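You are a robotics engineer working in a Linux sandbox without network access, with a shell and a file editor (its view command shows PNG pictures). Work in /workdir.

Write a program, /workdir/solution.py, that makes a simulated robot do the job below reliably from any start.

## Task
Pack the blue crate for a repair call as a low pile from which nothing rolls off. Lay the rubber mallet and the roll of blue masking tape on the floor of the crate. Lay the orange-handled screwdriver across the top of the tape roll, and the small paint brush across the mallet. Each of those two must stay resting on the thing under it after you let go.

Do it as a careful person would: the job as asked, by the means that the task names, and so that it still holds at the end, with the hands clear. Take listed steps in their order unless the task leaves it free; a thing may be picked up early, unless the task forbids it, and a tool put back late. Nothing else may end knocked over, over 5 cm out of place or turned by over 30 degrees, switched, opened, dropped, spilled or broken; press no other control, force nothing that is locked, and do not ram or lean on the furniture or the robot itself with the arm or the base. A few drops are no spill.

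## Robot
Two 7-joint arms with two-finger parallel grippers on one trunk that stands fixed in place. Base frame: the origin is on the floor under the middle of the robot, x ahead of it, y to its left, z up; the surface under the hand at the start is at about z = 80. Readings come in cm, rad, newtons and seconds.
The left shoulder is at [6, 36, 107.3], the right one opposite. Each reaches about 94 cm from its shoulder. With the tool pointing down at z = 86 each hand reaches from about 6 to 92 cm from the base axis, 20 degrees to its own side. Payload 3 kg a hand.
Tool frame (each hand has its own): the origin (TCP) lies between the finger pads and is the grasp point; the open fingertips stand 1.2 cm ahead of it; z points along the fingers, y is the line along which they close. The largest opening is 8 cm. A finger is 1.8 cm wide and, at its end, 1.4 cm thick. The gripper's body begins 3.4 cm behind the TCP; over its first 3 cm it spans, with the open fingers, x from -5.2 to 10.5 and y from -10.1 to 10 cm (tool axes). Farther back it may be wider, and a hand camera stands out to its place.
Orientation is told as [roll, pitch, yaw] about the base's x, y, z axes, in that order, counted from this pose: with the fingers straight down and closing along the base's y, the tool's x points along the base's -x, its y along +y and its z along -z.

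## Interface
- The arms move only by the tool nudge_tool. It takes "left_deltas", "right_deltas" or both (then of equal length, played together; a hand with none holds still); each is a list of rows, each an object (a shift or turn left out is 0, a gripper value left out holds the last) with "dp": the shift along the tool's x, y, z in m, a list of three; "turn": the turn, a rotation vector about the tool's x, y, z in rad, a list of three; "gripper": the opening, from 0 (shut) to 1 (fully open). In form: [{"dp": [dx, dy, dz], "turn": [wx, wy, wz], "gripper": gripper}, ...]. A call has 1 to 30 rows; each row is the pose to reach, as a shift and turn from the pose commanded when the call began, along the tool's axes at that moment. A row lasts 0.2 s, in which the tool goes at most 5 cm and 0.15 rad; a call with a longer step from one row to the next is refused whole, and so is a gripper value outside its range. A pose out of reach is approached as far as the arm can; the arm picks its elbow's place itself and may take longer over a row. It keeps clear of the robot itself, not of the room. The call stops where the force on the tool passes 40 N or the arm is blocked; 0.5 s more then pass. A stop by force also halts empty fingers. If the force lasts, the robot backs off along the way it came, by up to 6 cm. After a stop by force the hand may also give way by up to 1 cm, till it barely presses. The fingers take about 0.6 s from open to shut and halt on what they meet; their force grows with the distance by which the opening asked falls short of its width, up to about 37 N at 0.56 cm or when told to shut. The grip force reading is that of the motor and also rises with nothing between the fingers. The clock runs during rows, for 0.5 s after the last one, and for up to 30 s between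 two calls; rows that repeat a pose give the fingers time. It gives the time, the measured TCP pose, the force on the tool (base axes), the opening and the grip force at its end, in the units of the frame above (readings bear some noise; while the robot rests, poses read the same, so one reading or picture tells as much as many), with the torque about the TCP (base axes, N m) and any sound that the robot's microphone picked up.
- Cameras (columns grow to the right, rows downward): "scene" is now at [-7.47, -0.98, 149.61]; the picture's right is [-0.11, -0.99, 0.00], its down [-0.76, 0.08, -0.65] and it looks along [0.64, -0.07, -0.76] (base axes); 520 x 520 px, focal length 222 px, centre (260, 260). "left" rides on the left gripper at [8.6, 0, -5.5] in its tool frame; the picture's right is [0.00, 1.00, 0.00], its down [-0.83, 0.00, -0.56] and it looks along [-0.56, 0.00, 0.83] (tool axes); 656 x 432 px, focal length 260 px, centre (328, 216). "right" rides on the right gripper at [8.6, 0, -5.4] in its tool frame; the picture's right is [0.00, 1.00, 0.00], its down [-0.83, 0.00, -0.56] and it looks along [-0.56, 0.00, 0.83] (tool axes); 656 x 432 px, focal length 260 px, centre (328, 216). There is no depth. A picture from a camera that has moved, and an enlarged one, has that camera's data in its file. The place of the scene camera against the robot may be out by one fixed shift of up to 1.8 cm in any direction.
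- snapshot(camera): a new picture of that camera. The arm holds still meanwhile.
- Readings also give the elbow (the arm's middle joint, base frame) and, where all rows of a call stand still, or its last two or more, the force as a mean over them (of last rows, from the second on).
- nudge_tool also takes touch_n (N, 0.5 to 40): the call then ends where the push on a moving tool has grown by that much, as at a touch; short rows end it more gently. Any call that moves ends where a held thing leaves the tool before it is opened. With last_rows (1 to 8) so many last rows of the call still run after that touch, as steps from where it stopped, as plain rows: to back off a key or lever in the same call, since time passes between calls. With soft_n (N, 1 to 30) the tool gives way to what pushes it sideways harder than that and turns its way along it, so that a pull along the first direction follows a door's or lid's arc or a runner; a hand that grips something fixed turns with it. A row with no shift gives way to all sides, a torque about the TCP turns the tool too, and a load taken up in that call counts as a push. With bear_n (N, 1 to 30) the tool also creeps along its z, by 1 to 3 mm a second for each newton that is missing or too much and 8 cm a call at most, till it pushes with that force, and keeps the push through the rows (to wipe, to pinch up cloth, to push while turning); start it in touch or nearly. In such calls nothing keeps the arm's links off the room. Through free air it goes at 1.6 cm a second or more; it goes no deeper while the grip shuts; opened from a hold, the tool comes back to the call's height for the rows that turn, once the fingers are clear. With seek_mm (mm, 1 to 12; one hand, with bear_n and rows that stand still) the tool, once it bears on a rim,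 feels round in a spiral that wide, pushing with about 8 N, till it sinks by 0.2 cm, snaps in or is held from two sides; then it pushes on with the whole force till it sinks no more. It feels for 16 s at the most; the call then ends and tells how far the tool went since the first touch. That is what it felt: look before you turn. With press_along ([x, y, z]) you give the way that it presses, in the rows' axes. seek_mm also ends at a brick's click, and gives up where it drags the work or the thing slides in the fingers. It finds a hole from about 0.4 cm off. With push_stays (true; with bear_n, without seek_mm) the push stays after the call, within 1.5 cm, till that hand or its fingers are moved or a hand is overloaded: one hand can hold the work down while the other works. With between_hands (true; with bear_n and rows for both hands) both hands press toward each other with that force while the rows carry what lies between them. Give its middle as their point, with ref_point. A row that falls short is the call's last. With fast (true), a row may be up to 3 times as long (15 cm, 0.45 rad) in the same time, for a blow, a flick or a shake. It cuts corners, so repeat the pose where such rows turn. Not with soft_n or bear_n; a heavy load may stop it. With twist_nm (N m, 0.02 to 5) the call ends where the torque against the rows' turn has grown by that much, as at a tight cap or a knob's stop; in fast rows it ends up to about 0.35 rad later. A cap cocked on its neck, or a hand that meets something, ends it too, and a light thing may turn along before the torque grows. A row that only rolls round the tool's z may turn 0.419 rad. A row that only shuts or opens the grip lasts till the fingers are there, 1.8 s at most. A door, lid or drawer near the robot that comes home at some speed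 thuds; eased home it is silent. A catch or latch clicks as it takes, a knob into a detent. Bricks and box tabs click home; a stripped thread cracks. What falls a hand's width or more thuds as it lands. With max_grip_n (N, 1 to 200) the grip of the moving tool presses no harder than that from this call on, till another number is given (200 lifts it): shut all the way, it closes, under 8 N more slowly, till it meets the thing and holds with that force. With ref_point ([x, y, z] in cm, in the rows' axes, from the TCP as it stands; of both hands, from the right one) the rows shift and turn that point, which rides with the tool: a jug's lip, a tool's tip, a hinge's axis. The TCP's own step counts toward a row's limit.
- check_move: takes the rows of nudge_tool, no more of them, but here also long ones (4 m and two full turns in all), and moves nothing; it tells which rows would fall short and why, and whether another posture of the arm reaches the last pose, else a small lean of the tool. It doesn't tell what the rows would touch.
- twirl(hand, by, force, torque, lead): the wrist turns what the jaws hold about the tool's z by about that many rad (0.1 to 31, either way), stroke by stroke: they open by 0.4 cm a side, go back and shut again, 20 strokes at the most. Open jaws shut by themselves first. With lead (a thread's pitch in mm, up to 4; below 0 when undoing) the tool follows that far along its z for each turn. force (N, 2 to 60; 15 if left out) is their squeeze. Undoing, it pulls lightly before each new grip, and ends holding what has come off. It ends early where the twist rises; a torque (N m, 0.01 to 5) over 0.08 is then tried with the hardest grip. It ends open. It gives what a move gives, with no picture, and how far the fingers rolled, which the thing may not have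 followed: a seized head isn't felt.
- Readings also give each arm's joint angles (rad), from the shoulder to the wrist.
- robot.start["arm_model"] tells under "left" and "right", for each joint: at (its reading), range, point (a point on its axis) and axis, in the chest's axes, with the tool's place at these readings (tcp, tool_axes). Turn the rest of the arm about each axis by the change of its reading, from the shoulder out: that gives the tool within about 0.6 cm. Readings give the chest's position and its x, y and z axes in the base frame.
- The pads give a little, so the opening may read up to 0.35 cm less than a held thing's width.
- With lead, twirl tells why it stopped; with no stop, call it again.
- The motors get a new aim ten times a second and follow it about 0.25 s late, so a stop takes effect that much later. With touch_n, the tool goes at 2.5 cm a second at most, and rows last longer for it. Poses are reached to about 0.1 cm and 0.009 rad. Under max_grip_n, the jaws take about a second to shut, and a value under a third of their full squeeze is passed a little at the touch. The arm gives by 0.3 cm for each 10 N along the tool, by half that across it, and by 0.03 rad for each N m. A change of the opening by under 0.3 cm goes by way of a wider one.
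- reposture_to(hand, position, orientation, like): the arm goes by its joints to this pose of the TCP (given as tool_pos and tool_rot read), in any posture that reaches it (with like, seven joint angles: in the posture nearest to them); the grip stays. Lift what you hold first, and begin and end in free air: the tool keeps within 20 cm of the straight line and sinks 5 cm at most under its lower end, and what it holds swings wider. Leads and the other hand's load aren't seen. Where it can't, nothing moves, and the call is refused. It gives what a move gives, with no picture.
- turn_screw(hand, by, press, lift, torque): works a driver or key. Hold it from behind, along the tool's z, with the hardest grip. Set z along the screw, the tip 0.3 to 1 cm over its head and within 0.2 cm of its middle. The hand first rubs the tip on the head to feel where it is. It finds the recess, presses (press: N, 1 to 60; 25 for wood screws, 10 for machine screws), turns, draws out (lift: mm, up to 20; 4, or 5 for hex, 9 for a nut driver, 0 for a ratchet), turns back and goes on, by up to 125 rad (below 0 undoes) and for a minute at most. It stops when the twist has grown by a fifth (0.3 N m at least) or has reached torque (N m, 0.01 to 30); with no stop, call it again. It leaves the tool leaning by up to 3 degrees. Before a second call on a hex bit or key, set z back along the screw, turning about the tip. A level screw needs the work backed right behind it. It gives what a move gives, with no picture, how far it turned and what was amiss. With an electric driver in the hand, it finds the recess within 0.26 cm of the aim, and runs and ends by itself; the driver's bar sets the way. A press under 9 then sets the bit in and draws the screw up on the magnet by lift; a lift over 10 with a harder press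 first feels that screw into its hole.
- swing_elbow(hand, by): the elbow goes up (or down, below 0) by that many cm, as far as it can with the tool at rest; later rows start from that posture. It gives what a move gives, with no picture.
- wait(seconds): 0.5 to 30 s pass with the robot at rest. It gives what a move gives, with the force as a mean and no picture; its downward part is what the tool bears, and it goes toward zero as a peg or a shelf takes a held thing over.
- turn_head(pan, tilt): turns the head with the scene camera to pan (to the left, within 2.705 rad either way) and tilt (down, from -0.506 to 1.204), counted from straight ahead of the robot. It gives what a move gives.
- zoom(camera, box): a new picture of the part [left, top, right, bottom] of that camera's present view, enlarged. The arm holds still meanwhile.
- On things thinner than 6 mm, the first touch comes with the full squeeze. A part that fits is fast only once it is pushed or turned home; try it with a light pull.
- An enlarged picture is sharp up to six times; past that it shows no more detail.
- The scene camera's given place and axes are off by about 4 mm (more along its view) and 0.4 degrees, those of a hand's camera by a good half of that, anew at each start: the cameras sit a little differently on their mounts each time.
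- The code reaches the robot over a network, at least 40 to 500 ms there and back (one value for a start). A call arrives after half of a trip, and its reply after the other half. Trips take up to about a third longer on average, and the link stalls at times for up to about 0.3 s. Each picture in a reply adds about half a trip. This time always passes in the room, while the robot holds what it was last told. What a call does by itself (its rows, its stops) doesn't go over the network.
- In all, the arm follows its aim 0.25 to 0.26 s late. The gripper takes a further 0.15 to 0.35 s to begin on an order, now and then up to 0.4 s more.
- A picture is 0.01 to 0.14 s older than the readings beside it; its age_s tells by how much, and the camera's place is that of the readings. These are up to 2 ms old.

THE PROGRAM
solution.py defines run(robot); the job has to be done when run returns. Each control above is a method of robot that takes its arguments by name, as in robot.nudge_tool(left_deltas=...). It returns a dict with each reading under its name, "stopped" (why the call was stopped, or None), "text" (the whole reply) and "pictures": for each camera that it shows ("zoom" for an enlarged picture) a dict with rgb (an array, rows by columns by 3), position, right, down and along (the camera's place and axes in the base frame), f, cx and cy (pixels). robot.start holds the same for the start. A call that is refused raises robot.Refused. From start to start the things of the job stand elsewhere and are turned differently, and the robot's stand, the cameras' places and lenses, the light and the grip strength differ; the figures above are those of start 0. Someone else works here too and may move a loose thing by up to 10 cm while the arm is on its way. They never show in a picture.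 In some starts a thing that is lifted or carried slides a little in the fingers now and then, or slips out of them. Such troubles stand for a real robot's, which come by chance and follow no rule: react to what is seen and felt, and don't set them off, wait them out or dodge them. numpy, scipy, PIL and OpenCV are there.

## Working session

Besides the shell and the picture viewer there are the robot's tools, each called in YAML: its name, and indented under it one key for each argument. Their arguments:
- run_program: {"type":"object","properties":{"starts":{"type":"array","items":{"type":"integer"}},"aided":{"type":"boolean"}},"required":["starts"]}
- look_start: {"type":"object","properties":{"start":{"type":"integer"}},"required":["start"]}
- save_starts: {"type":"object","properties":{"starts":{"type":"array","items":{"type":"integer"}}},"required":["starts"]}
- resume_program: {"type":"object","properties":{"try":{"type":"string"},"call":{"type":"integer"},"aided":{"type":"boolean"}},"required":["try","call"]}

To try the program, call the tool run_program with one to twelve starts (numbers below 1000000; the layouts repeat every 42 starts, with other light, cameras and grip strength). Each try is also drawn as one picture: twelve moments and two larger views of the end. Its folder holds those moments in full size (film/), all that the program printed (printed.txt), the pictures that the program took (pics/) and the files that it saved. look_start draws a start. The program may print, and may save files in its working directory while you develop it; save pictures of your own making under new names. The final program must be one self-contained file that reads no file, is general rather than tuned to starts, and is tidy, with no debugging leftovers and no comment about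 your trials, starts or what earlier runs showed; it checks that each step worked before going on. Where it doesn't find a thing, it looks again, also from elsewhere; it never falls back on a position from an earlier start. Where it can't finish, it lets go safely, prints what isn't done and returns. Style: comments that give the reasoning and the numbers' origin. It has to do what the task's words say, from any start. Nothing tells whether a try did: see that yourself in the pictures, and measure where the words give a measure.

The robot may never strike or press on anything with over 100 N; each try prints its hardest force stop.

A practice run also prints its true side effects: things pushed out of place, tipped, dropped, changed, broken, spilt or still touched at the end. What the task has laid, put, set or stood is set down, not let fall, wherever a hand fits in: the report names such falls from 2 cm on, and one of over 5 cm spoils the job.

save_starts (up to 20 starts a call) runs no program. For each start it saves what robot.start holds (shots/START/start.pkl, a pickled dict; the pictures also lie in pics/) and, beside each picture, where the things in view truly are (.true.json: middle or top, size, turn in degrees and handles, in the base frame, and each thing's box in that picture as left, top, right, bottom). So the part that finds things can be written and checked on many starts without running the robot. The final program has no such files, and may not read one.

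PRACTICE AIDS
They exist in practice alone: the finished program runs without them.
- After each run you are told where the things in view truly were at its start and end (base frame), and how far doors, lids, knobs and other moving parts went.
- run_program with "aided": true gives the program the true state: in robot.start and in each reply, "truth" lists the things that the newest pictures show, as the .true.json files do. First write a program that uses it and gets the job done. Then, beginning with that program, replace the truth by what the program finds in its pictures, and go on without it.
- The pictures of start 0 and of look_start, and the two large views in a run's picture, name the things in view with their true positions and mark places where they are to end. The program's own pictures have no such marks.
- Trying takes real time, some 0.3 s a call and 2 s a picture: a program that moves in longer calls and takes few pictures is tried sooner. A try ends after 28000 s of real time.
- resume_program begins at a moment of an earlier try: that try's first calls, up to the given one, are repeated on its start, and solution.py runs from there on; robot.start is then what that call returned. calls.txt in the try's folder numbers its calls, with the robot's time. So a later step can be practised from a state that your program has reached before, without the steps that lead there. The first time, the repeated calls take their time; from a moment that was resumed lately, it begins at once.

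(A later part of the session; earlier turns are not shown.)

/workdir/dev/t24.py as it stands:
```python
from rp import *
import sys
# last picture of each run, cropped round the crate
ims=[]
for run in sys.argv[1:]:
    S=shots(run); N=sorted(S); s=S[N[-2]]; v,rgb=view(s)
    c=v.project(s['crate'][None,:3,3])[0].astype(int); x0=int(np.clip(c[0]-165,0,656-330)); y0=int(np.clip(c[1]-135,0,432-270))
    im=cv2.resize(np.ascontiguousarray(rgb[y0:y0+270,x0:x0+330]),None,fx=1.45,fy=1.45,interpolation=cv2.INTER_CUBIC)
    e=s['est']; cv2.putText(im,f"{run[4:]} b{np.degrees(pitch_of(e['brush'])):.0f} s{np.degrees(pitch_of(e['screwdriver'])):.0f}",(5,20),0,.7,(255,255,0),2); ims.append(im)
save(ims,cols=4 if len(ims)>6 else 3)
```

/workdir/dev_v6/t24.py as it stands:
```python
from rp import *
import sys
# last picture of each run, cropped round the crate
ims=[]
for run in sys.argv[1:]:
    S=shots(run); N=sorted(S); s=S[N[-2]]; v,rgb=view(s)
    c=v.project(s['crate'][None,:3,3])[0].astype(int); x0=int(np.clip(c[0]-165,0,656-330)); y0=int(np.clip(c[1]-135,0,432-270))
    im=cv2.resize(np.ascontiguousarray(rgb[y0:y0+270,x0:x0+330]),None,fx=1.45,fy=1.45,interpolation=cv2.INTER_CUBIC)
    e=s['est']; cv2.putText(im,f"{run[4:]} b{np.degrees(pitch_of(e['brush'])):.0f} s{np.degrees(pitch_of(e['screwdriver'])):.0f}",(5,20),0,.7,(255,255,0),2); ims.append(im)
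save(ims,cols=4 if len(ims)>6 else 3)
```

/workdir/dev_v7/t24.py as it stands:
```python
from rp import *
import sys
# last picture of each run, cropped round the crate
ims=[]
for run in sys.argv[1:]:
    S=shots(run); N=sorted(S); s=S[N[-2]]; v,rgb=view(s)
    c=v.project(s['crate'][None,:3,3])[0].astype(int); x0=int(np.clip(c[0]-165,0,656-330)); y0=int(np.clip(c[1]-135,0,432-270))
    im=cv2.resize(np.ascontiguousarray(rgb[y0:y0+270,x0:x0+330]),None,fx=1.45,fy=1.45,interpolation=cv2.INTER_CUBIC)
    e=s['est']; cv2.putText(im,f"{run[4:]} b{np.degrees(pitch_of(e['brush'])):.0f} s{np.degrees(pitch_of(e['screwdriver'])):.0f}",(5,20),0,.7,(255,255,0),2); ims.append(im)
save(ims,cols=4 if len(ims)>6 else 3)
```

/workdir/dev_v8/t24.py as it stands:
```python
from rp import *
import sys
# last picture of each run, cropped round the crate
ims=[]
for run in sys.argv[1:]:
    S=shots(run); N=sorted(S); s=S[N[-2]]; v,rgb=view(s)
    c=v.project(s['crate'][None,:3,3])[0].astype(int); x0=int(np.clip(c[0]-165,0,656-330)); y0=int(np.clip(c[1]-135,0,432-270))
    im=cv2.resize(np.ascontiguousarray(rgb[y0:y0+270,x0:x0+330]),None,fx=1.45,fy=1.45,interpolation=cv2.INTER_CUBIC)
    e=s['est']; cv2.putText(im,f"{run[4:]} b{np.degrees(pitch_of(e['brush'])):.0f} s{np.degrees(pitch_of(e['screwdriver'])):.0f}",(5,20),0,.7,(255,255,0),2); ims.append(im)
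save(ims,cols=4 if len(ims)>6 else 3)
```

run_program:
  starts: [70,86,87,88,90,91,92,93,95,96,97,98]

```text
start 70: the program ran to its end; ended at 417 s after 170 calls; force stops 0; side effects: none; picture: runs/034_start70/film.png
truly, at the start (base frame, cm): rubber mallet middle [82.8, 20.0, 82.9], turned -180.0 degrees; blue crate top [62.8, -8.2, 80.6], turned -85.0 degrees; masking tape middle [82.8, 32.0, 81.2], turned 90.0 degrees; cross screwdriver middle [88.1, -41.6, 81.5], turned -166.0 degrees; paint brush middle [66.0, -44.2, 80.6], turned -61.0 degrees; blue crate middle [62.8, -8.2, 87.5], turned -85.0 degrees; wound stator middle [104.4, 11.0, 100.9], turned 88.0 degrees; wound stator middle [104.3, 15.4, 97.2], turned -180.0 degrees; wound stator middle [104.5, 6.6, 104.6], turned 91.0 degrees; wound stator middle [104.4, 19.8, 93.5], turned 180.0 degrees; wound stator middle [104.3, 6.6, 97.2], turned 91.0 degrees; wound stator middle [104.5, 2.2, 108.3], turned 179.0 degrees; wound stator middle [104.5, 11.0, 93.5], turned 88.0 degrees; wound stator middle [104.4, 2.2, 100.9], turned 89.0 degrees; wound stator middle [104.3, 15.4, 89.8], turned 90.0 degrees; wound stator middle [104.4, 24.2, 89.8], turned 90.0 degrees
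truly, at the end (base frame, cm): rubber mallet middle [58.3, -8.9, 83.5], turned -63.0 degrees; blue crate top [62.8, -8.2, 80.6], turned -85.0 degrees; masking tape middle [64.3, 0.0, 81.8], turned 90.0 degrees; cross screwdriver middle [66.8, -1.9, 84.1], turned -39.0 degrees; paint brush middle [59.1, -12.0, 84.2], turned 27.0 degrees
Trying again: the mallet slipped out of the fingers.
Trying again: the left hand caught on something as it rose.
Packed: mallet and tape on the floor of the crate, screwdriver on the tape, brush on the mallet.

start 86: the program ran to its end; ended at 272 s after 134 calls; force stops 0; side effects: none; picture: runs/034_start86/film.png
truly, at the start (base frame, cm): rubber mallet middle [75.9, 30.0, 82.9], turned -180.0 degrees; blue crate top [67.1, 3.1, 80.6], turned 14.0 degrees; masking tape middle [69.4, 43.8, 81.2], turned 166.0 degrees; cross screwdriver middle [87.2, -27.0, 81.5], turned -28.0 degrees; paint brush middle [58.1, -37.0, 80.6], turned 28.0 degrees; blue crate middle [67.1, 3.1, 87.5], turned 14.0 degrees; wound stator middle [104.3, -5.4, 100.9], turned 88.0 degrees; wound stator middle [104.3, -9.8, 97.2], turned 89.0 degrees; wound stator middle [104.3, -1.0, 104.6], turned 89.0 degrees
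truly, at the end (base frame, cm): rubber mallet middle [66.4, 7.2, 83.5], turned -6.0 degrees; blue crate top [67.1, 3.1, 80.6], turned 14.0 degrees; masking tape middle [59.9, -1.6, 81.8], turned 165.0 degrees; cross screwdriver middle [62.7, -2.5, 84.1], turned -14.0 degrees; paint brush middle [68.9, 6.6, 84.3], turned 84.0 degrees
Packed: mallet and tape on the floor of the crate, screwdriver on the tape, brush on the mallet.

start 87: the program ran to its end; ended at 276 s after 132 calls; force stops 0; side effects: none; picture: runs/034_start87/film.png
truly, at the start (base frame, cm): rubber mallet middle [72.2, 17.9, 82.9], turned 4.0 degrees; blue crate top [67.5, -10.1, 80.6], turned 162.0 degrees; masking tape middle [55.5, 33.8, 81.2], turned 2.0 degrees; cross screwdriver middle [86.5, -40.5, 81.5], turned -23.0 degrees; paint brush middle [66.6, -48.7, 80.6], turned -64.0 degrees; blue crate middle [67.5, -10.1, 87.5], turned 162.0 degrees; wound stator middle [104.3, 15.4, 97.2], turned -180.0 degrees; wound stator middle [104.4, 19.8, 93.5], turned 180.0 degrees; wound stator middle [104.4, 11.0, 100.9], turned 88.0 degrees; wound stator middle [104.4, 24.2, 89.8], turned 90.0 degrees; wound stator middle [104.5, 6.6, 104.6], turned 91.0 degrees; wound stator middle [104.3, 15.4, 89.8], turned 90.0 degrees; wound stator middle [104.5, 11.0, 93.5], turned 88.0 degrees; wound stator middle [104.3, 6.6, 97.2], turned 91.0 degrees; wound stator middle [104.4, 19.8, 86.1], turned 90.0 degrees; wound stator middle [104.4, 28.6, 86.1], turned 91.0 degrees
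truly, at the end (base frame, cm): rubber mallet middle [68.7, -6.5, 83.5], turned -39.0 degrees; blue crate top [67.5, -10.1, 80.6], turned 162.0 degrees; masking tape middle [59.1, -9.8, 81.8], turned 9.0 degrees; cross screwdriver middle [60.5, -12.8, 84.1], turned -50.0 degrees; paint brush middle [71.6, -8.3, 84.3], turned -128.0 degrees
Packed: mallet and tape on the floor of the crate, screwdriver on the tape, brush on the mallet.

start 88: the program ran to its end; ended at 450 s after 202 calls; force stops 0; side effects: none; picture: runs/034_start88/film.png
truly, at the start (base frame, cm): rubber mallet middle [81.9, 20.0, 82.9], turned -180.0 degrees; blue crate top [74.5, -16.0, 80.6], turned 2.0 degrees; masking tape middle [81.9, 32.0, 81.2], turned 90.0 degrees; cross screwdriver middle [89.3, -46.2, 81.5], turned 52.0 degrees; paint brush middle [59.9, -49.3, 80.6], turned -48.0 degrees; blue crate middle [74.5, -16.0, 87.5], turned 2.0 degrees
truly, at the end (base frame, cm): rubber mallet middle [74.3, -11.8, 83.5], turned -19.0 degrees; blue crate top [74.5, -16.0, 80.6], turned 2.0 degrees; masking tape middle [66.6, -18.9, 81.8], turned 96.0 degrees; cross screwdriver middle [64.5, -21.3, 84.1], turned -129.0 degrees; paint brush middle [77.4, -13.2, 84.4], turned 71.0 degrees
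Trying again: the screwdriver slipped out of the fingers.
Packed: mallet and tape on the floor of the crate, screwdriver on the tape, brush on the mallet.

start 90: the program ran to its end; ended at 561 s after 225 calls; force stops 0; side effects: none; picture: runs/034_start90/film.png
truly, at the start (base frame, cm): rubber mallet middle [70.8, 18.5, 82.9], turned -178.0 degrees; blue crate top [68.7, -12.9, 80.6], turned -83.0 degrees; masking tape middle [78.3, 33.0, 81.2], turned -89.0 degrees; cross screwdriver middle [97.0, -43.8, 81.5], turned 78.0 degrees; paint brush middle [81.9, -48.4, 80.6], turned 156.0 degrees; blue crate middle [68.7, -12.9, 87.5], turned -83.0 degrees
truly, at the end (base frame, cm): rubber mallet middle [72.5, -12.8, 83.5], turned -103.0 degrees; blue crate top [68.7, -12.9, 80.6], turned -83.0 degrees; masking tape middle [65.1, -5.3, 81.8], turned -106.0 degrees; cross screwdriver middle [67.4, -3.0, 83.5], turned 42.0 degrees; paint brush middle [71.9, -15.8, 84.3], turned 169.0 degrees
Packed: mallet and tape on the floor of the crate, screwdriver on the tape, brush on the mallet.

start 91: the program ran to its end; ended at 296 s after 133 calls; force stops 0; side effects: none; picture: runs/034_start91/film.png
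truly, at the start (base frame, cm): rubber mallet middle [71.0, 13.7, 82.9], turned -180.0 degrees; blue crate top [81.0, -15.8, 80.6], turned 82.0 degrees; masking tape middle [61.2, 29.1, 81.2], turned 76.0 degrees; cross screwdriver middle [79.7, -46.1, 81.5], turned 14.0 degrees; paint brush middle [58.8, -49.9, 80.6], turned 39.0 degrees; blue crate middle [81.0, -15.8, 87.5], turned 82.0 degrees
truly, at the end (base frame, cm): rubber mallet middle [76.9, -15.4, 83.5], turned 62.0 degrees; masking tape middle [82.2, -24.2, 81.8], turned -58.0 degrees; cross screwdriver middle [85.1, -22.1, 84.0], turned 39.0 degrees; paint brush middle [78.7, -12.7, 84.3], turned 152.0 degrees
Packed: mallet and tape on the floor of the crate, screwdriver on the tape, brush on the mallet.

start 92: the program ran to its end; ended at 343 s after 155 calls; force stops 0; side effects: none; picture: runs/034_start92/film.png
truly, at the start (base frame, cm): rubber mallet middle [66.8, 20.0, 82.9], turned -180.0 degrees; blue crate top [74.0, -11.2, 80.6], turned 119.0 degrees; masking tape middle [66.8, 32.0, 81.2], turned 90.0 degrees; cross screwdriver middle [75.8, -42.7, 81.5], turned -21.0 degrees; paint brush middle [51.9, -48.2, 80.6], turned -70.0 degrees; blue crate middle [74.0, -11.2, 87.5], turned 119.0 degrees; wound stator middle [104.4, 11.0, 100.9], turned 88.0 degrees; wound stator middle [104.5, 6.6, 104.6], turned 91.0 degrees; wound stator middle [104.3, 15.4, 97.2], turned -180.0 degrees; wound stator middle [104.5, 2.2, 108.3], turned 179.0 degrees; wound stator middle [104.3, 6.6, 97.2], turned 91.0 degrees; wound stator middle [104.4, 2.2, 100.9], turned 89.0 degrees; wound stator middle [104.4, 19.8, 93.5], turned 180.0 degrees; wound stator middle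 [104.5, -2.2, 112.0], turned -179.0 degrees; wound stator middle [104.5, 11.0, 93.5], turned 88.0 degrees; wound stator middle [104.5, -2.2, 104.6], turned 92.0 degrees
truly, at the end (base frame, cm): rubber mallet middle [77.2, -9.2, 83.5], turned -82.0 degrees; blue crate top [74.0, -11.2, 80.6], turned 119.0 degrees; masking tape middle [67.9, -5.2, 81.8], turned 89.0 degrees; cross screwdriver middle [67.8, -8.3, 84.1], turned -89.0 degrees; paint brush middle [77.9, -13.2, 84.4], turned -170.0 degrees
Packed: mallet and tape on the floor of the crate, screwdriver on the tape, brush on the mallet.

start 93: the program ran to its end; ended at 412 s after 196 calls; force stops 0; side effects: none; picture: runs/034_start93/film.png
truly, at the start (base frame, cm): rubber mallet middle [82.3, 25.3, 82.9], turned -97.0 degrees; blue crate top [76.1, -23.3, 80.6], turned -1.0 degrees; masking tape middle [59.3, 10.1, 81.2], turned -9.0 degrees; cross screwdriver middle [91.7, -51.9, 81.5], turned -178.0 degrees; paint brush middle [71.5, -49.6, 80.6], turned -20.0 degrees; blue crate middle [76.1, -23.3, 87.5], turned -1.0 degrees; wound stator middle [104.3, 15.4, 97.2], turned -180.0 degrees
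truly, at the end (base frame, cm): rubber mallet middle [76.0, -19.3, 83.5], turned -22.0 degrees; blue crate top [76.1, -23.3, 80.6], turned -1.0 degrees; masking tape middle [68.0, -25.5, 81.8], turned -1.0 degrees; cross screwdriver middle [70.8, -26.9, 84.1], turned -30.0 degrees; paint brush middle [79.3, -20.4, 84.3], turned -110.0 degrees
Packed: mallet and tape on the floor of the crate, screwdriver on the tape, brush on the mallet.

start 95: the program ran to its end; ended at 473 s after 195 calls; force stops 0; side effects: none; picture: runs/034_start95/film.png
truly, at the start (base frame, cm): rubber mallet middle [82.6, 26.3, 82.9], turned -180.0 degrees; blue crate top [71.0, -5.6, 80.6], turned -110.0 degrees; masking tape middle [68.2, 39.4, 81.2], turned -88.0 degrees; cross screwdriver middle [85.4, -43.5, 81.5], turned 42.0 degrees; paint brush middle [61.7, -46.4, 80.6], turned 170.0 degrees; blue crate middle [71.0, -5.6, 87.5], turned -110.0 degrees
truly, at the end (base frame, cm): rubber mallet middle [75.1, -7.3, 83.5], turned -131.0 degrees; blue crate top [71.0, -5.6, 80.6], turned -110.0 degrees; masking tape middle [71.6, 3.0, 81.8], turned -94.0 degrees; cross screwdriver middle [74.5, 4.7, 83.7], turned 25.0 degrees; paint brush middle [73.1, -9.9, 84.3], turned 141.0 degrees
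Trying again: the mallet slipped out of the fingers.
Trying again: the mallet slipped out of the fingers.
Trying again: the screwdriver slipped out of the fingers.
Packed: mallet and tape on the floor of the crate, screwdriver on the tape, brush on the mallet.

start 96: the program ran to its end; ended at 383 s after 172 calls; force stops 0; side effects: none; picture: runs/034_start96/film.png
truly, at the start (base frame, cm): rubber mallet middle [81.9, 20.0, 82.9], turned -180.0 degrees; blue crate top [72.1, -10.4, 80.6], turned 7.0 degrees; masking tape middle [83.1, 33.0, 81.2], turned 173.0 degrees; cross screwdriver middle [78.9, -40.8, 81.5], turned -114.0 degrees; paint brush middle [61.9, -46.7, 80.6], turned -172.0 degrees; blue crate middle [72.1, -10.4, 87.5], turned 7.0 degrees
truly, at the end (base frame, cm): rubber mallet middle [72.1, -6.2, 83.5], turned -15.0 degrees; blue crate top [72.1, -10.4, 80.6], turned 7.0 degrees; masking tape middle [64.4, -13.9, 81.8], turned -179.0 degrees; cross screwdriver middle [67.4, -15.2, 84.1], turned -22.0 degrees; paint brush middle [75.3, -6.6, 84.3], turned -102.0 degrees
Trying again: the mallet slipped out of the fingers.
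Trying again: the left hand caught on something as it rose.
Trying again: the tape slipped out of the fingers.
Packed: mallet and tape on the floor of the crate, screwdriver on the tape, brush on the mallet.

start 97: the program ran to its end; ended at 391 s after 162 calls; force stops 0; side effects: none; picture: runs/034_start97/film.png
truly, at the start (base frame, cm): rubber mallet middle [80.4, 20.0, 82.9], turned -180.0 degrees; blue crate top [66.7, -9.0, 80.6], turned 0.0 degrees; masking tape middle [80.4, 32.0, 81.2], turned 90.0 degrees; cross screwdriver middle [93.1, -26.6, 81.5], turned 100.0 degrees; paint brush middle [56.6, -35.6, 80.6], turned -45.0 degrees; blue crate middle [66.7, -9.0, 87.5], turned 0.0 degrees
truly, at the end (base frame, cm): rubber mallet middle [66.4, -4.7, 83.5], turned -159.0 degrees; blue crate top [66.7, -9.0, 80.6], turned 0.0 degrees; masking tape middle [74.5, -10.8, 81.8], turned 70.0 degrees; cross screwdriver middle [76.9, -8.2, 83.3], turned 44.0 degrees; paint brush middle [62.9, -4.9, 84.1], turned -68.0 degrees
Packed: mallet and tape on the floor of the crate, screwdriver on the tape, brush on the mallet.

start 98: the program ran to its end; ended at 501 s after 235 calls; force stops 0; side effects: none; picture: runs/034_start98/film.png
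truly, at the start (base frame, cm): rubber mallet middle [81.3, 21.8, 82.9], turned 176.0 degrees; blue crate top [78.6, -12.7, 80.6], turned -102.0 degrees; masking tape middle [92.6, 37.6, 81.2], turned -5.0 degrees; cross screwdriver middle [94.0, -42.3, 81.5], turned 8.0 degrees; paint brush middle [58.1, -45.1, 80.6], turned 28.0 degrees; blue crate middle [78.6, -12.7, 87.5], turned -102.0 degrees
truly, at the end (base frame, cm): rubber mallet middle [74.5, -11.6, 83.5], turned 57.0 degrees; blue crate top [78.6, -12.7, 80.6], turned -102.0 degrees; masking tape middle [79.6, -21.1, 81.8], turned -179.0 degrees; cross screwdriver middle [81.9, -23.9, 84.0], turned -51.0 degrees; paint brush middle [76.8, -9.2, 84.2], turned 148.0 degrees
Packed: mallet and tape on the floor of the crate, screwdriver on the tape, brush on the mallet.
```

```bash
cd /workdir; for d in runs/034_*; do echo $d $(grep CALIB $d/log.txt | tr '\n' ' '); done
```

```text
runs/034_start70 [15 41s] CALIB right [-0.71 0.28] [22 56s] CALIB left [ 0.06 -0.06]
runs/034_start86 [15 38s] CALIB right [-0.03 0.19] [22 51s] CALIB left [-0.06 -0.26]
runs/034_start87 [15 39s] CALIB right [-0.32 0.12] [22 54s] CALIB left [ 0.22 -0.08]
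runs/034_start88 [15 38s] CALIB right [-0.05 0.04] [22 52s] CALIB left [0.19 0.13]
runs/034_start90 [15 41s] CALIB right [-0.12 0.08] [22 56s] CALIB left [-0.14 0.3 ]
runs/034_start91 [15 39s] CALIB right [0.15 0.07] [22 54s] CALIB left [-0.2 0.32]
runs/034_start92 [15 39s] CALIB right [-0.13 -0.08] [22 53s] CALIB left [-0.03 -0.22]
runs/034_start93 [15 38s] CALIB right [-0.28 0.2 ] [22 51s] CALIB left [0.17 0.01]
runs/034_start95 [15 43s] CALIB right [-0.17 0.14] [22 58s] CALIB left [-0.42 -0.25]
runs/034_start96 [15 36s] CALIB right [-0.08 -0.2 ] [22 50s] CALIB left [0.29 0.02]
runs/034_start97 [15 40s] CALIB right [-0.42 -0.22] [22 55s] CALIB left [-0.26 -0.02]
runs/034_start98 [15 37s] CALIB right [ 0.17 -0.09] [22 53s] CALIB left [0.12 0.05]
```

```bash
cd /workdir/dev; export OMP_NUM_THREADS=1 PYTHONPATH=.:$PYTHONPATH; python t24.py $(cd ../runs; ls -d 034_*) 2>/dev/null; cd ..; for s in 70 96; do echo == $s; grep -B9 -A8 -E "caught" runs/034_start$s/log.txt | cut -c1-200; done; for s in 97 90; do echo == $s; grep -E "screwdriver|brush|down|crossing" runs/034_start$s/log.txt | tail -26| cut -c1-150; done
```

```text
== 70
== 96
== 97
[82 212s]  see screwdriver True q0.84/0.68 n1 (92.94,-26.78,81.37 y99.4 p3.7 r-0.1) 
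[91 231s]  see screwdriver True q0.66/1.00 n1 (90.76,-27.08,81.30 y101.9 p2.0 r0.1) 
[91 231s] STROKE screwdriver right c20.1 (93.13,-33.18,84.82 y-8.1 p-27.8 r27.8) (88.97,-34.06,84.82 y-8.1 p-27.8 r27.8)
[94 252s]  see screwdriver True q0.88/0.35 n1 (90.79,-27.09,81.30 y101.2 p2.9 r-0.0) 
[97 258s]  see screwdriver True q0.79/0.94 n1 (90.76,-27.07,81.34 y100.6 p3.9 r-0.0) 
[106 278s]  see screwdriver True q0.64/1.00 n1 (88.47,-27.43,81.29 y96.8 p2.5 r-0.1) 
[106 278s] PICK screwdriver right c9.7 o8.0 tilt9 (87.22,-32.60,82.31 y97.1 p0.3 r-9.3) at [-5.   0.   1.1] stop None
[109 284s]  see screwdriver True q0.78/1.00 n1 (88.39,-27.20,81.29 y95.6 p2.8 r-0.1) 
[112 292s]  see screwdriver True q0.84/1.00 n1 (88.40,-27.28,81.32 y95.3 p3.9 r0.0) 
[117 301s]  held screwdriver (4.80,-0.44,-1.14 y-5.0 p6.8 r-0.4) open3.23 
[119 305s]  held screwdriver (4.82,-0.38,-1.19 y-4.6 p6.0 r-0.3) open3.22 
[122 313s]  held screwdriver (4.87,-0.43,-1.23 y-4.9 p6.7 r-0.2) open3.22 
[124 317s]  down (76.64,-8.58,84.04 y45.0 p4.0 r0.0) dz0.39
[131 327s]  see screwdriver True q0.67/1.00 n1 (76.68,-8.28,84.23 y44.4 p8.3 r0.1) 
[131 327s] PICK brush right c0.7 o6.1 tilt0 (58.24,-37.24,81.46 y135.6 p-0.1 r-0.1) at [2.5 0.  0.9] stop None
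[134 334s]  see brush True q0.86/1.00 n1 (56.46,-35.51,80.62 y-44.6 p0.3 r-0.0) 
[137 342s]  see brush True q0.87/1.00 n1 (56.44,-35.50,80.65 y-44.5 p-0.2 r-0.0) 
[142 351s]  held brush (2.29,0.03,-0.67 y180.0 p-3.0 r-0.2) open3.48 
[144 354s]  held brush (2.29,0.03,-0.67 y180.0 p-3.0 r-0.2) open3.48 
[147 362s]  held brush (2.29,0.03,-0.67 y180.0 p-3.0 r-0.2) open3.48 
[149 367s]  down (62.92,-5.19,84.19 y-69.1 p0.5 r-2.2) dz0.49
[150 367s]  crossing [0.56 3.05] true  (62.85,-5.05,84.25 y-69.4 p-2.0 r-2.4)
[157 378s]  see brush True q0.81/0.82 n1 (62.79,-4.78,84.28 y-67.5 p-13.7 r0.1) 
[161 386s]  see screwdriver True q0.64/1.00 n1 (76.64,-8.27,84.10 y44.6 p7.3 r0.2) 
[161 386s]  see brush True q0.74/0.77 n1 (62.77,-4.83,84.31 y-67.5 p-13.9 r0.5) 
[162 391s] END real 596 layings {'mallet': 1, 'tape': 1, 'screwdriver': 1, 'brush': 1}
== 90
[148 388s] STROKE screwdriver right c15.8 (93.20,-52.53,82.16 y-175.8 p31.4 r12.5) (88.77,-48.87,82.16 y-175.8 p31.4 r12.5)
[152 405s]  see screwdriver True q0.81/0.87 n1 (92.37,-42.43,81.29 y71.9 p1.9 r-0.0) 
[155 412s]  see screwdriver True q0.95/0.48 n1 (92.44,-42.66,81.32 y71.6 p2.3 r-0.0) 
[165 442s]  see screwdriver True q0.76/1.00 n1 (91.70,-40.52,81.28 y46.3 p2.6 r-0.2) 
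[165 442s] PICK screwdriver right c6.3 o5.2 tilt21 (90.67,-41.51,82.02 y48.2 p-20.2 r-4.8) at [-1.5  0.   0.7] stop None
[168 448s]  see screwdriver True q0.90/0.70 n1 (91.64,-40.55,81.32 y46.4 p2.1 r0.0) 
[171 456s]  see screwdriver True q0.86/0.91 n1 (91.60,-40.62,81.22 y46.0 p4.6 r-0.1) 
[176 464s]  held screwdriver (1.09,-0.01,-1.22 y0.3 p23.5 r-0.1) open2.69 
[178 469s]  held screwdriver (1.06,-0.00,-1.28 y0.2 p24.4 r-0.1) open2.69 
[180 471s]  held screwdriver (1.05,-0.01,-1.31 y0.2 p24.3 r-0.2) open2.69 
[183 478s]  held screwdriver (1.11,-0.02,-1.29 y0.2 p24.3 r-0.1) open2.69 
[185 483s]  down (67.25,-2.95,84.04 y45.0 p4.0 r0.0) dz-0.28
[192 493s]  see screwdriver True q0.73/0.86 n1 (67.11,-2.83,83.81 y44.5 p10.3 r0.2) 
[192 493s] PICK brush right c1.2 o6.1 tilt0 (82.05,-42.78,81.46 y66.5 p0.1 r-0.0) at [2.5 0.  0.9] stop None
[195 501s]  see brush True q0.87/1.00 n1 (83.04,-40.50,80.61 y-113.6 p-0.0 r0.0) 
[198 508s]  see brush True q0.85/1.00 n1 (83.00,-40.56,80.61 y-113.6 p-0.8 r0.0) 
[203 517s]  held brush (2.47,-0.03,-0.83 y178.4 p-0.8 r-0.4) open3.53 
[205 522s]  held brush (1.75,0.06,-0.74 y179.4 p-1.9 r-0.4) open3.49 
[208 529s]  held brush (2.67,0.01,-1.31 y179.7 p-5.0 r-0.5) open3.48 
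[210 535s]  down (72.20,-15.83,84.17 y167.8 p-0.3 r2.2) dz-0.07
[211 535s]  crossing [0.56 3.04] true  (72.26,-15.86,84.15 y167.6 p-0.4 r2.4)
[213 536s]  crossing [0.48 3.09] true  (72.14,-15.86,84.15 y167.6 p-0.4 r2.4)
[220 546s]  see brush True q0.82/0.85 n1 (72.04,-15.75,84.23 y168.7 p7.3 r-0.4) 
[224 554s]  see screwdriver True q0.69/0.99 n1 (67.07,-2.99,83.84 y44.9 p9.5 r-0.8) 
[224 554s]  see brush True q0.83/0.77 n1 (72.07,-15.76,84.20 y168.6 p7.6 r-0.6) 
[225 561s] END real 750 layings {'mallet': 1, 'tape': 1, 'screwdriver': 1, 'brush': 1}
```

View /workdir/dev/o.png

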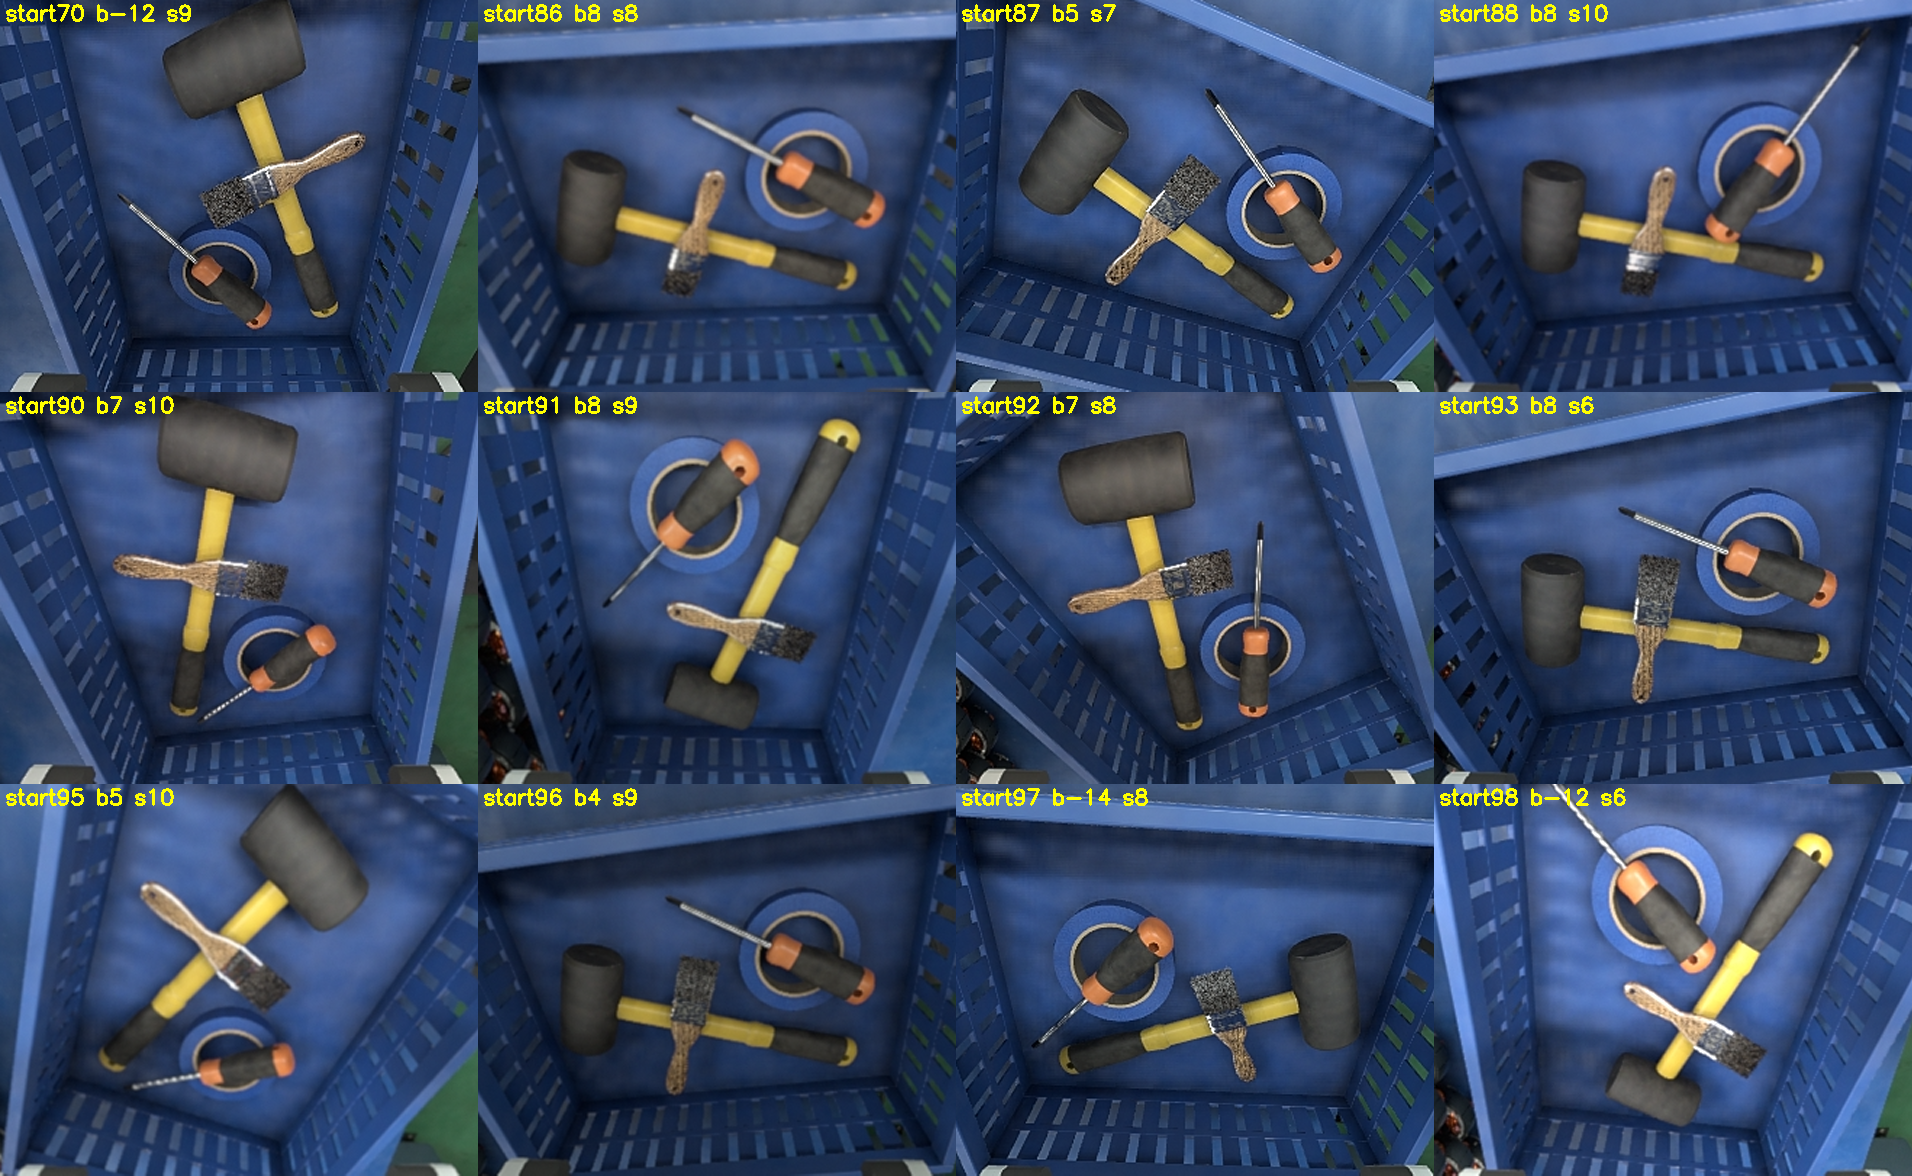

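```bash
cd /workdir; ls; ls dev; wc -l dev/p*.py; cat dev/build.sh
```

```text
dev
dev_v1
dev_v2
dev_v3
dev_v4
dev_v5
dev_v6
dev_v7
dev_v8
pics
runs
shots
solution.py
start0
base.py
build.sh
cal.pkl
cfg.py
data.py
drop.py
e1.py
e10.py
e11.py
e2.py
e3.py
e4.py
e5.py
e6.py
e7.py
e8.py
e9.py
ed.py
exp.py
fuzz.py
hook.py
layout.py
m.png
m_scene.png
mont.py
o.png
p1_geom.py
p2_vision.py
p3_plan.py
p4_job.py
rp.py
slips.py
sol.py
summ.py
t1.py
t10.py
t11.py
t12.py
t13.py
t14.py
t15.py
t16.py
t17.py
t18.py
t19.py
t2.py
t20.py
t21.py
t22.py
t23.py
t24.py
t25.py
t26.py
t27.py
t28.py
t29.py
t3.py
t30.py
t31.py
t32.py
t33.py
t34.py
t35.py
t36.py
t37.py
t38.py
t4.py
t5.py
t6.py
t7.py
t8.py
t9.py
util.py
viz.py
x1.py
   254 dev/p1_geom.py
   328 dev/p2_vision.py
   649 dev/p3_plan.py
   679 dev/p4_job.py
  1910 total
cd /workdir; cat dev/p[1-9]_*.py > dev/sol.py; cat dev/sol.py $1 > solution.py
```

```bash
cd /workdir/dev; cat p1_geom.py
```

```text
"""Pack the crate: mallet and tape on its floor, screwdriver across the tape, brush across the mallet.

Lengths are in cm and angles in rad; a pose is a 4 x 4 matrix. Everything is found with the hand
cameras by fitting the things' shapes to the colours seen. Every carry is planned against the
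arm's reach and the room, felt for with the wrist, and checked in a picture afterwards.
"""
import copy
import itertools
from collections import namedtuple

import cv2
import numpy as np
from scipy import ndimage
from scipy.spatial.transform import Rotation

# ------------------------------------------------------------------------------------ geometry

TABLE_Z = 80.0
FLOOR_Z = 80.6                          # the crate's floor
RIM_Z = 95.0                            # the crate measures 40 x 30 x 15
CRATE_HALF = np.array([20.0, 15.0])
CRATE_CORNERS = np.array([(u, v, 0.0) for u in (-20.0, 20.0) for v in (-15.0, 15.0)])
RIM_OUTER = np.array([19.65, 14.75])    # half sizes of the rim's light top face, as pictured
RIM_INNER = np.array([18.7, 13.8])
DOWN = np.diag([-1.0, 1.0, -1.0, 1.0])  # the tool's axes at zero roll, pitch and yaw


def pose(x=0.0, y=0.0, z=0.0, yaw=0.0, pitch=0.0, roll=0.0):
    """One pose, or a stack of them if the arguments are arrays. Pitch lowers the +x end."""
    x, y, z, yaw, pitch, roll = np.broadcast_arrays(x, y, z, yaw, pitch, roll)
    out = np.tile(np.eye(4), (x.size, 1, 1))
    out[:, :3, :3] = Rotation.from_euler('xyz', np.c_[roll.ravel(), pitch.ravel(), yaw.ravel()]).as_matrix()
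    out[:, :3, 3] = np.c_[x.ravel(), y.ravel(), z.ravel()]
    return out.reshape(x.shape + (4, 4))


def combos(*values):
    """All combinations of the values, as one array for each argument."""
    return [v.ravel() for v in np.meshgrid(*values, indexing='ij')]


def around(count):
    """So many angles, spread evenly over a full turn."""
    return np.arange(count) * 2 * np.pi / count


def inverse(frame):
    return np.linalg.inv(frame)


def apply(frame, points):
    """Points (M, 3) given in the frame, or in each of a stack of frames, in the outer frame."""
    return np.asarray(points, float) @ np.swapaxes(frame[..., :3, :3], -1, -2) + frame[..., None, :3, 3]


def shifted(frame, shift):
    out = frame.copy()
    out[..., :3, 3] += shift
    return out


def raised(frame, height):
    return shifted(frame, (0, 0, height))


def unit(v):
    return v / np.maximum(np.linalg.norm(v, axis=-1, keepdims=True), 1e-9)


def wrap(angle):
    return (angle + np.pi) % (2 * np.pi) - np.pi


def yaw_of(frame):
    return np.arctan2(frame[..., 1, 0], frame[..., 0, 0])


def pitch_of(frame):
    return -np.arcsin(np.clip(frame[..., 2, 0], -1, 1))


def tilt_of(frame):
    return np.arccos(np.clip(np.abs(frame[..., 2, 2]), 0, 1))


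def gap(a, b):
    """Level distance between two poses."""
    return np.linalg.norm(a[..., :2, 3] - b[..., :2, 3], axis=-1)


def distance(a, b):
    return np.linalg.norm(a[..., :3, 3] - b[..., :3, 3], axis=-1)


def angle_between(a, b):
    return np.arccos(np.clip((np.sum(a[..., :3, :3] * b[..., :3, :3], axis=(-1, -2)) - 1) / 2, -1, 1))


def blend(a, b, shares):
    """Poses on the straight way from a to b."""
    out = np.tile(a, (len(shares), 1, 1))
    turn = Rotation.from_matrix(a[:3, :3].T @ b[:3, :3]).as_rotvec()
    out[:, :3, :3] = a[:3, :3] @ Rotation.from_rotvec(np.outer(shares, turn)).as_matrix()
    return shifted(out, np.outer(shares, b[:3, 3] - a[:3, 3]))


def corners(xs, ys, zs):
    return np.array(list(itertools.product(xs, ys, zs)), float)


# -------------------------------------------------------------------------------------- things

# BACK is the blue of table and crate, SOLID any other colour, SHINY whatever bare metal may mirror.
BACK, DARK, PALE, YELLOW, ORANGE, SOLID, SHINY, ANY = range(8)


def rod(*stations, half_thickness=None):
    """Corner points of a convex piece along x from (x, half width) pairs; round unless flattened."""
    angles = around(16)
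    return np.array([(x, w * np.cos(a), (half_thickness or w) * np.sin(a)) for x, w in stations for a in angles])


def disc(radius, z):
    angles = around(36)
    return np.c_[radius * np.cos(angles), radius * np.sin(angles), np.full(36, z)]


class Thing:
    """A thing of the job: its shape and colours, measured in enlarged pictures, and where it is.

    Its frame sits on its long axis at half its length, with x toward the head, tip or bristles.
    """
    name = ''
    pieces = ()        # (colour, corner points) of convex pieces
    key = 0.0          # x of a boldly coloured spot on the axis, from which a search starts
    sure = 0.62        # a fit this good is not matched by the stators and clutter around
    height = 0.0       # of the frame over a flat surface that the thing lies on
    pitch = 0.0        # with which it lies there
    balance = 0.0      # x of its centre of mass
    bars = ()          # its plan as round-ended bars: (one end, other end, radius, top)
    bulky = 0          # so many of the first bars are in the way even of the hand that holds it
    holds = ()         # (x, y, z, yaw of the hand, width, cost); no cost: fit for dragging only
    rolls = (0.0,)     # sideways leans of the hand with which it can be held
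    tips = (0.0, -0.5, 0.5, -1.0, 1.0)  # rolls at which it may come to lie against something
    same = pose()[None]  # turns that leave it as it is
    slide = 1.5        # how far it is taken to slide in the fingers, if a picture says so
    spots = ()         # (x, y, top, half width) where a fingertip may stroke it
    rub = 0.0, 4.0     # x of the middle of its friction on the table, and how widely that is spread
    foot = None        # x and radius of the end on which it stands if it falls across the rim
    stroke_n = 4.0     # press with which the pads' friction drags it
    touch_n = 3.0      # push that tells that it is down

    def __init__(self):
        self.pose = None
        self.support = None  # the thing that it is to rest on
        balls = np.array([(*centre, 0.0, radius, top) for a, b, radius, top in self.bars
                          for centre in np.linspace(a, b, int(np.hypot(*np.subtract(a, b)) / 1.5) + 2)])
        self.balls, self.radii = balls[:, :3], balls[:, 3]
        self.underside = np.concatenate([ball[:3] + disc(ball[3], -ball[4])[::4] for ball in balls])

    def lying(self, x, y, yaw, surface=TABLE_Z):
        return pose(x, y, surface + self.height, yaw, self.pitch)

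    def lowest(self, where):
        return apply(where, np.concatenate([piece for _, piece in self.pieces]))[..., 2].min(-1)

    def tipped(self, where):
        """The pose, and the same rolled up against something to either side, its lowest point staying."""
        poses = where @ pose(roll=self.tips)
        return shifted(poses, np.outer(self.lowest(where) - self.lowest(poses), (0, 0, 1)))

    def heading(self, where):
        return yaw_of(where)

    def moved_from(self, before):
        """The level shift and turn that lead from an earlier pose to the present one."""
        return (pose(*self.pose[:2, 3], 0, self.heading(self.pose))
                @ inverse(pose(*before[:2, 3], 0, self.heading(before))))

    def astray(self, where):
        """The farthest that any part of it lies from where this pose would have it."""
        points = apply(where, self.balls)
        return np.linalg.norm(apply(self.moved_from(where), points) - points, axis=1).max()


class Mallet(Thing):
    name = 'mallet'
    pieces = ((DARK, rod((-5.05, 2.5), (-4.6, 2.8), (0, 2.9), (4.6, 2.8), (5.05, 2.5))[:, [1, 0, 2]] + [13.1, 0, 0]),
              *((colour, rod(*stations) * [1, 1, 0.8]) for colour, *stations in (  # the handle is oval
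                  (YELLOW, (-2.8, 1.2), (10.25, 1.2)),
                  (YELLOW, (-6.4, 1.35), (-4.0, 1.42), (-2.8, 1.2)),
                  (DARK, (-15.0, 1.6), (-6.4, 1.4)),
                  (ANY, (-15.95, 1.2), (-15.0, 1.6)))))
    key, height, pitch, balance = 3.0, 2.1, -0.06, 8.6
    bars = (((11.7, -3.8), (11.7, 3.8), 1.5, 2.6), ((14.5, -3.8), (14.5, 3.8), 1.5, 2.6),
            ((-14.5, 0), (-4, 0), 1.5, 1.3), ((-2.5, 0), (10, 0), 1.4, 1.0))
    bulky = 2
    # It is held by the shaft next to the head, near its centre of mass, best with the camera
    # over the handle. Beside a wall it can still be dragged by the head.
    holds = ((7.5, 0, 0.3, 0, 2.4, 0.0), (7.5, 0, 0.3, np.pi, 2.4, 1.5),
             (6.2, 0, 0.3, 0, 2.4, 0.7), (6.2, 0, 0.3, np.pi, 2.4, 2.0),
             *((13.1, y, 0.5, yaw, 5.7, None) for y in (-3.2, 3.2) for yaw in (-np.pi / 2, np.pi / 2)))
    rolls = (-0.24, -0.12, 0.0, 0.12, 0.24)
    slide = 0.1  # the fingers hide its head, so a picture cannot tell
    spots = (7.5, 0, 1.0, 1.2), (0, 0, 1.0, 1.2), (-9, 0, 1.2, 1.5), (-13.5, 0, 1.3, 1.6)
    rub, stroke_n = (8.6, 7.0), 10.0
    foot = 13.1, 2.9


class Tape(Thing):
    name = 'tape'
    # The tape is as blue as the table, so only the top of its card core is looked for.
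    pieces = ((ANY, disc(3.8, 1.3)), (SOLID, disc(4.15, 1.25)))
    key, height, sure = 3.97, 1.25, 0.82
    bars = (((0, 0), (0, 0), 5.6, 1.25),)
    holds = ((0, 4.7, 0.3, 0, 1.8, 0.0), (0, 4.7, 0.3, np.pi, 1.8, 0.0))  # too wide to span: pinched by its wall
    same = pose(yaw=around(24))
    spots = tuple((x, y, 1.25, 0.9) for x, y, _ in disc(4.7, 0)[::3])

    def heading(self, where):
        return 0.0


class Screwdriver(Thing):
    name = 'screwdriver'
    pieces = ((ORANGE, rod((-10.2, 0.6), (-9.7, 1.3), (-8.6, 1.65))),
              (DARK, rod((-8.6, 1.65), (-6.0, 1.7), (-2.4, 1.25))),
              (ORANGE, rod((-2.4, 1.25), (-0.6, 1.3), (0.0, 0.9))),
              (SOLID, rod((0.0, 0.3), (9.5, 0.3), (10.2, 0.1))))
    key, height, pitch, balance = -5.5, 1.3, 0.04, -2.2
    bars = (((-8.6, 0), (-1.5, 0), 1.7, 1.7), ((0, 0), (10, 0), 0.3, 0.3))
    holds = tuple((x, 0, z, yaw, width, cost) for yaw in (0, np.pi) for x, z, width, cost in (
        (-5.0, 0.4, 3.2, 0.0), (-7.0, 0.4, 3.3, 1.5), (-1.3, 0.3, 2.6, 1.5),
        *((x, 0.3, 0.55, cost) for x in (1.8, 4.5, 7.5) for cost in (None, 3.0 + x / 2))))
    tips, same = (0.0,), pose(roll=np.linspace(-0.16, 0.16, 5))
    spots = (-4.5, 0, 1.55, 1.6), (-7.0, 0, 1.6, 1.7), (3.5, 0, 0.3, 0.3), (7.0, 0, 0.3, 0.3)
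    rub = -5.0, 4.0
    foot = -8.6, 1.6


class Brush(Thing):
    name = 'brush'
    pieces = ((PALE, rod((-7.7, 0.25), (-7.2, 0.78), (-5.8, 1.04), (-2.2, 0.72), half_thickness=0.45)),
              (PALE, rod((-2.2, 0.68), (-0.1, 1.42), (1.25, 1.68), half_thickness=0.45)),
              (SHINY, rod((1.25, 1.72), (3.9, 1.72), half_thickness=0.55)),
              (DARK, rod((3.9, 1.7), (7.6, 1.8), half_thickness=0.5)))
    key, height, balance = 5.7, 0.6, 0.48  # on the mallet it stays level within 0.3 cm of this
    bars = (((-6.7, 0), (0, 0), 1.0, 0.6), ((1.0, 0), (6.3, 0), 1.85, 0.6))
    holds = tuple((x, 0, 0.85, yaw, width, cost) for yaw in (0, np.pi)
                  for x, width, cost in ((2.5, 3.5, 0.0), (-5.2, 2.0, 3.0)))
    spots = (0.5, 0, 0.5, 1.6), (2.5, 0, 0.6, 1.7), (-5.2, 0, 0.45, 1.0), (5.5, 0, 0.5, 1.8)
    touch_n = 1.5
```

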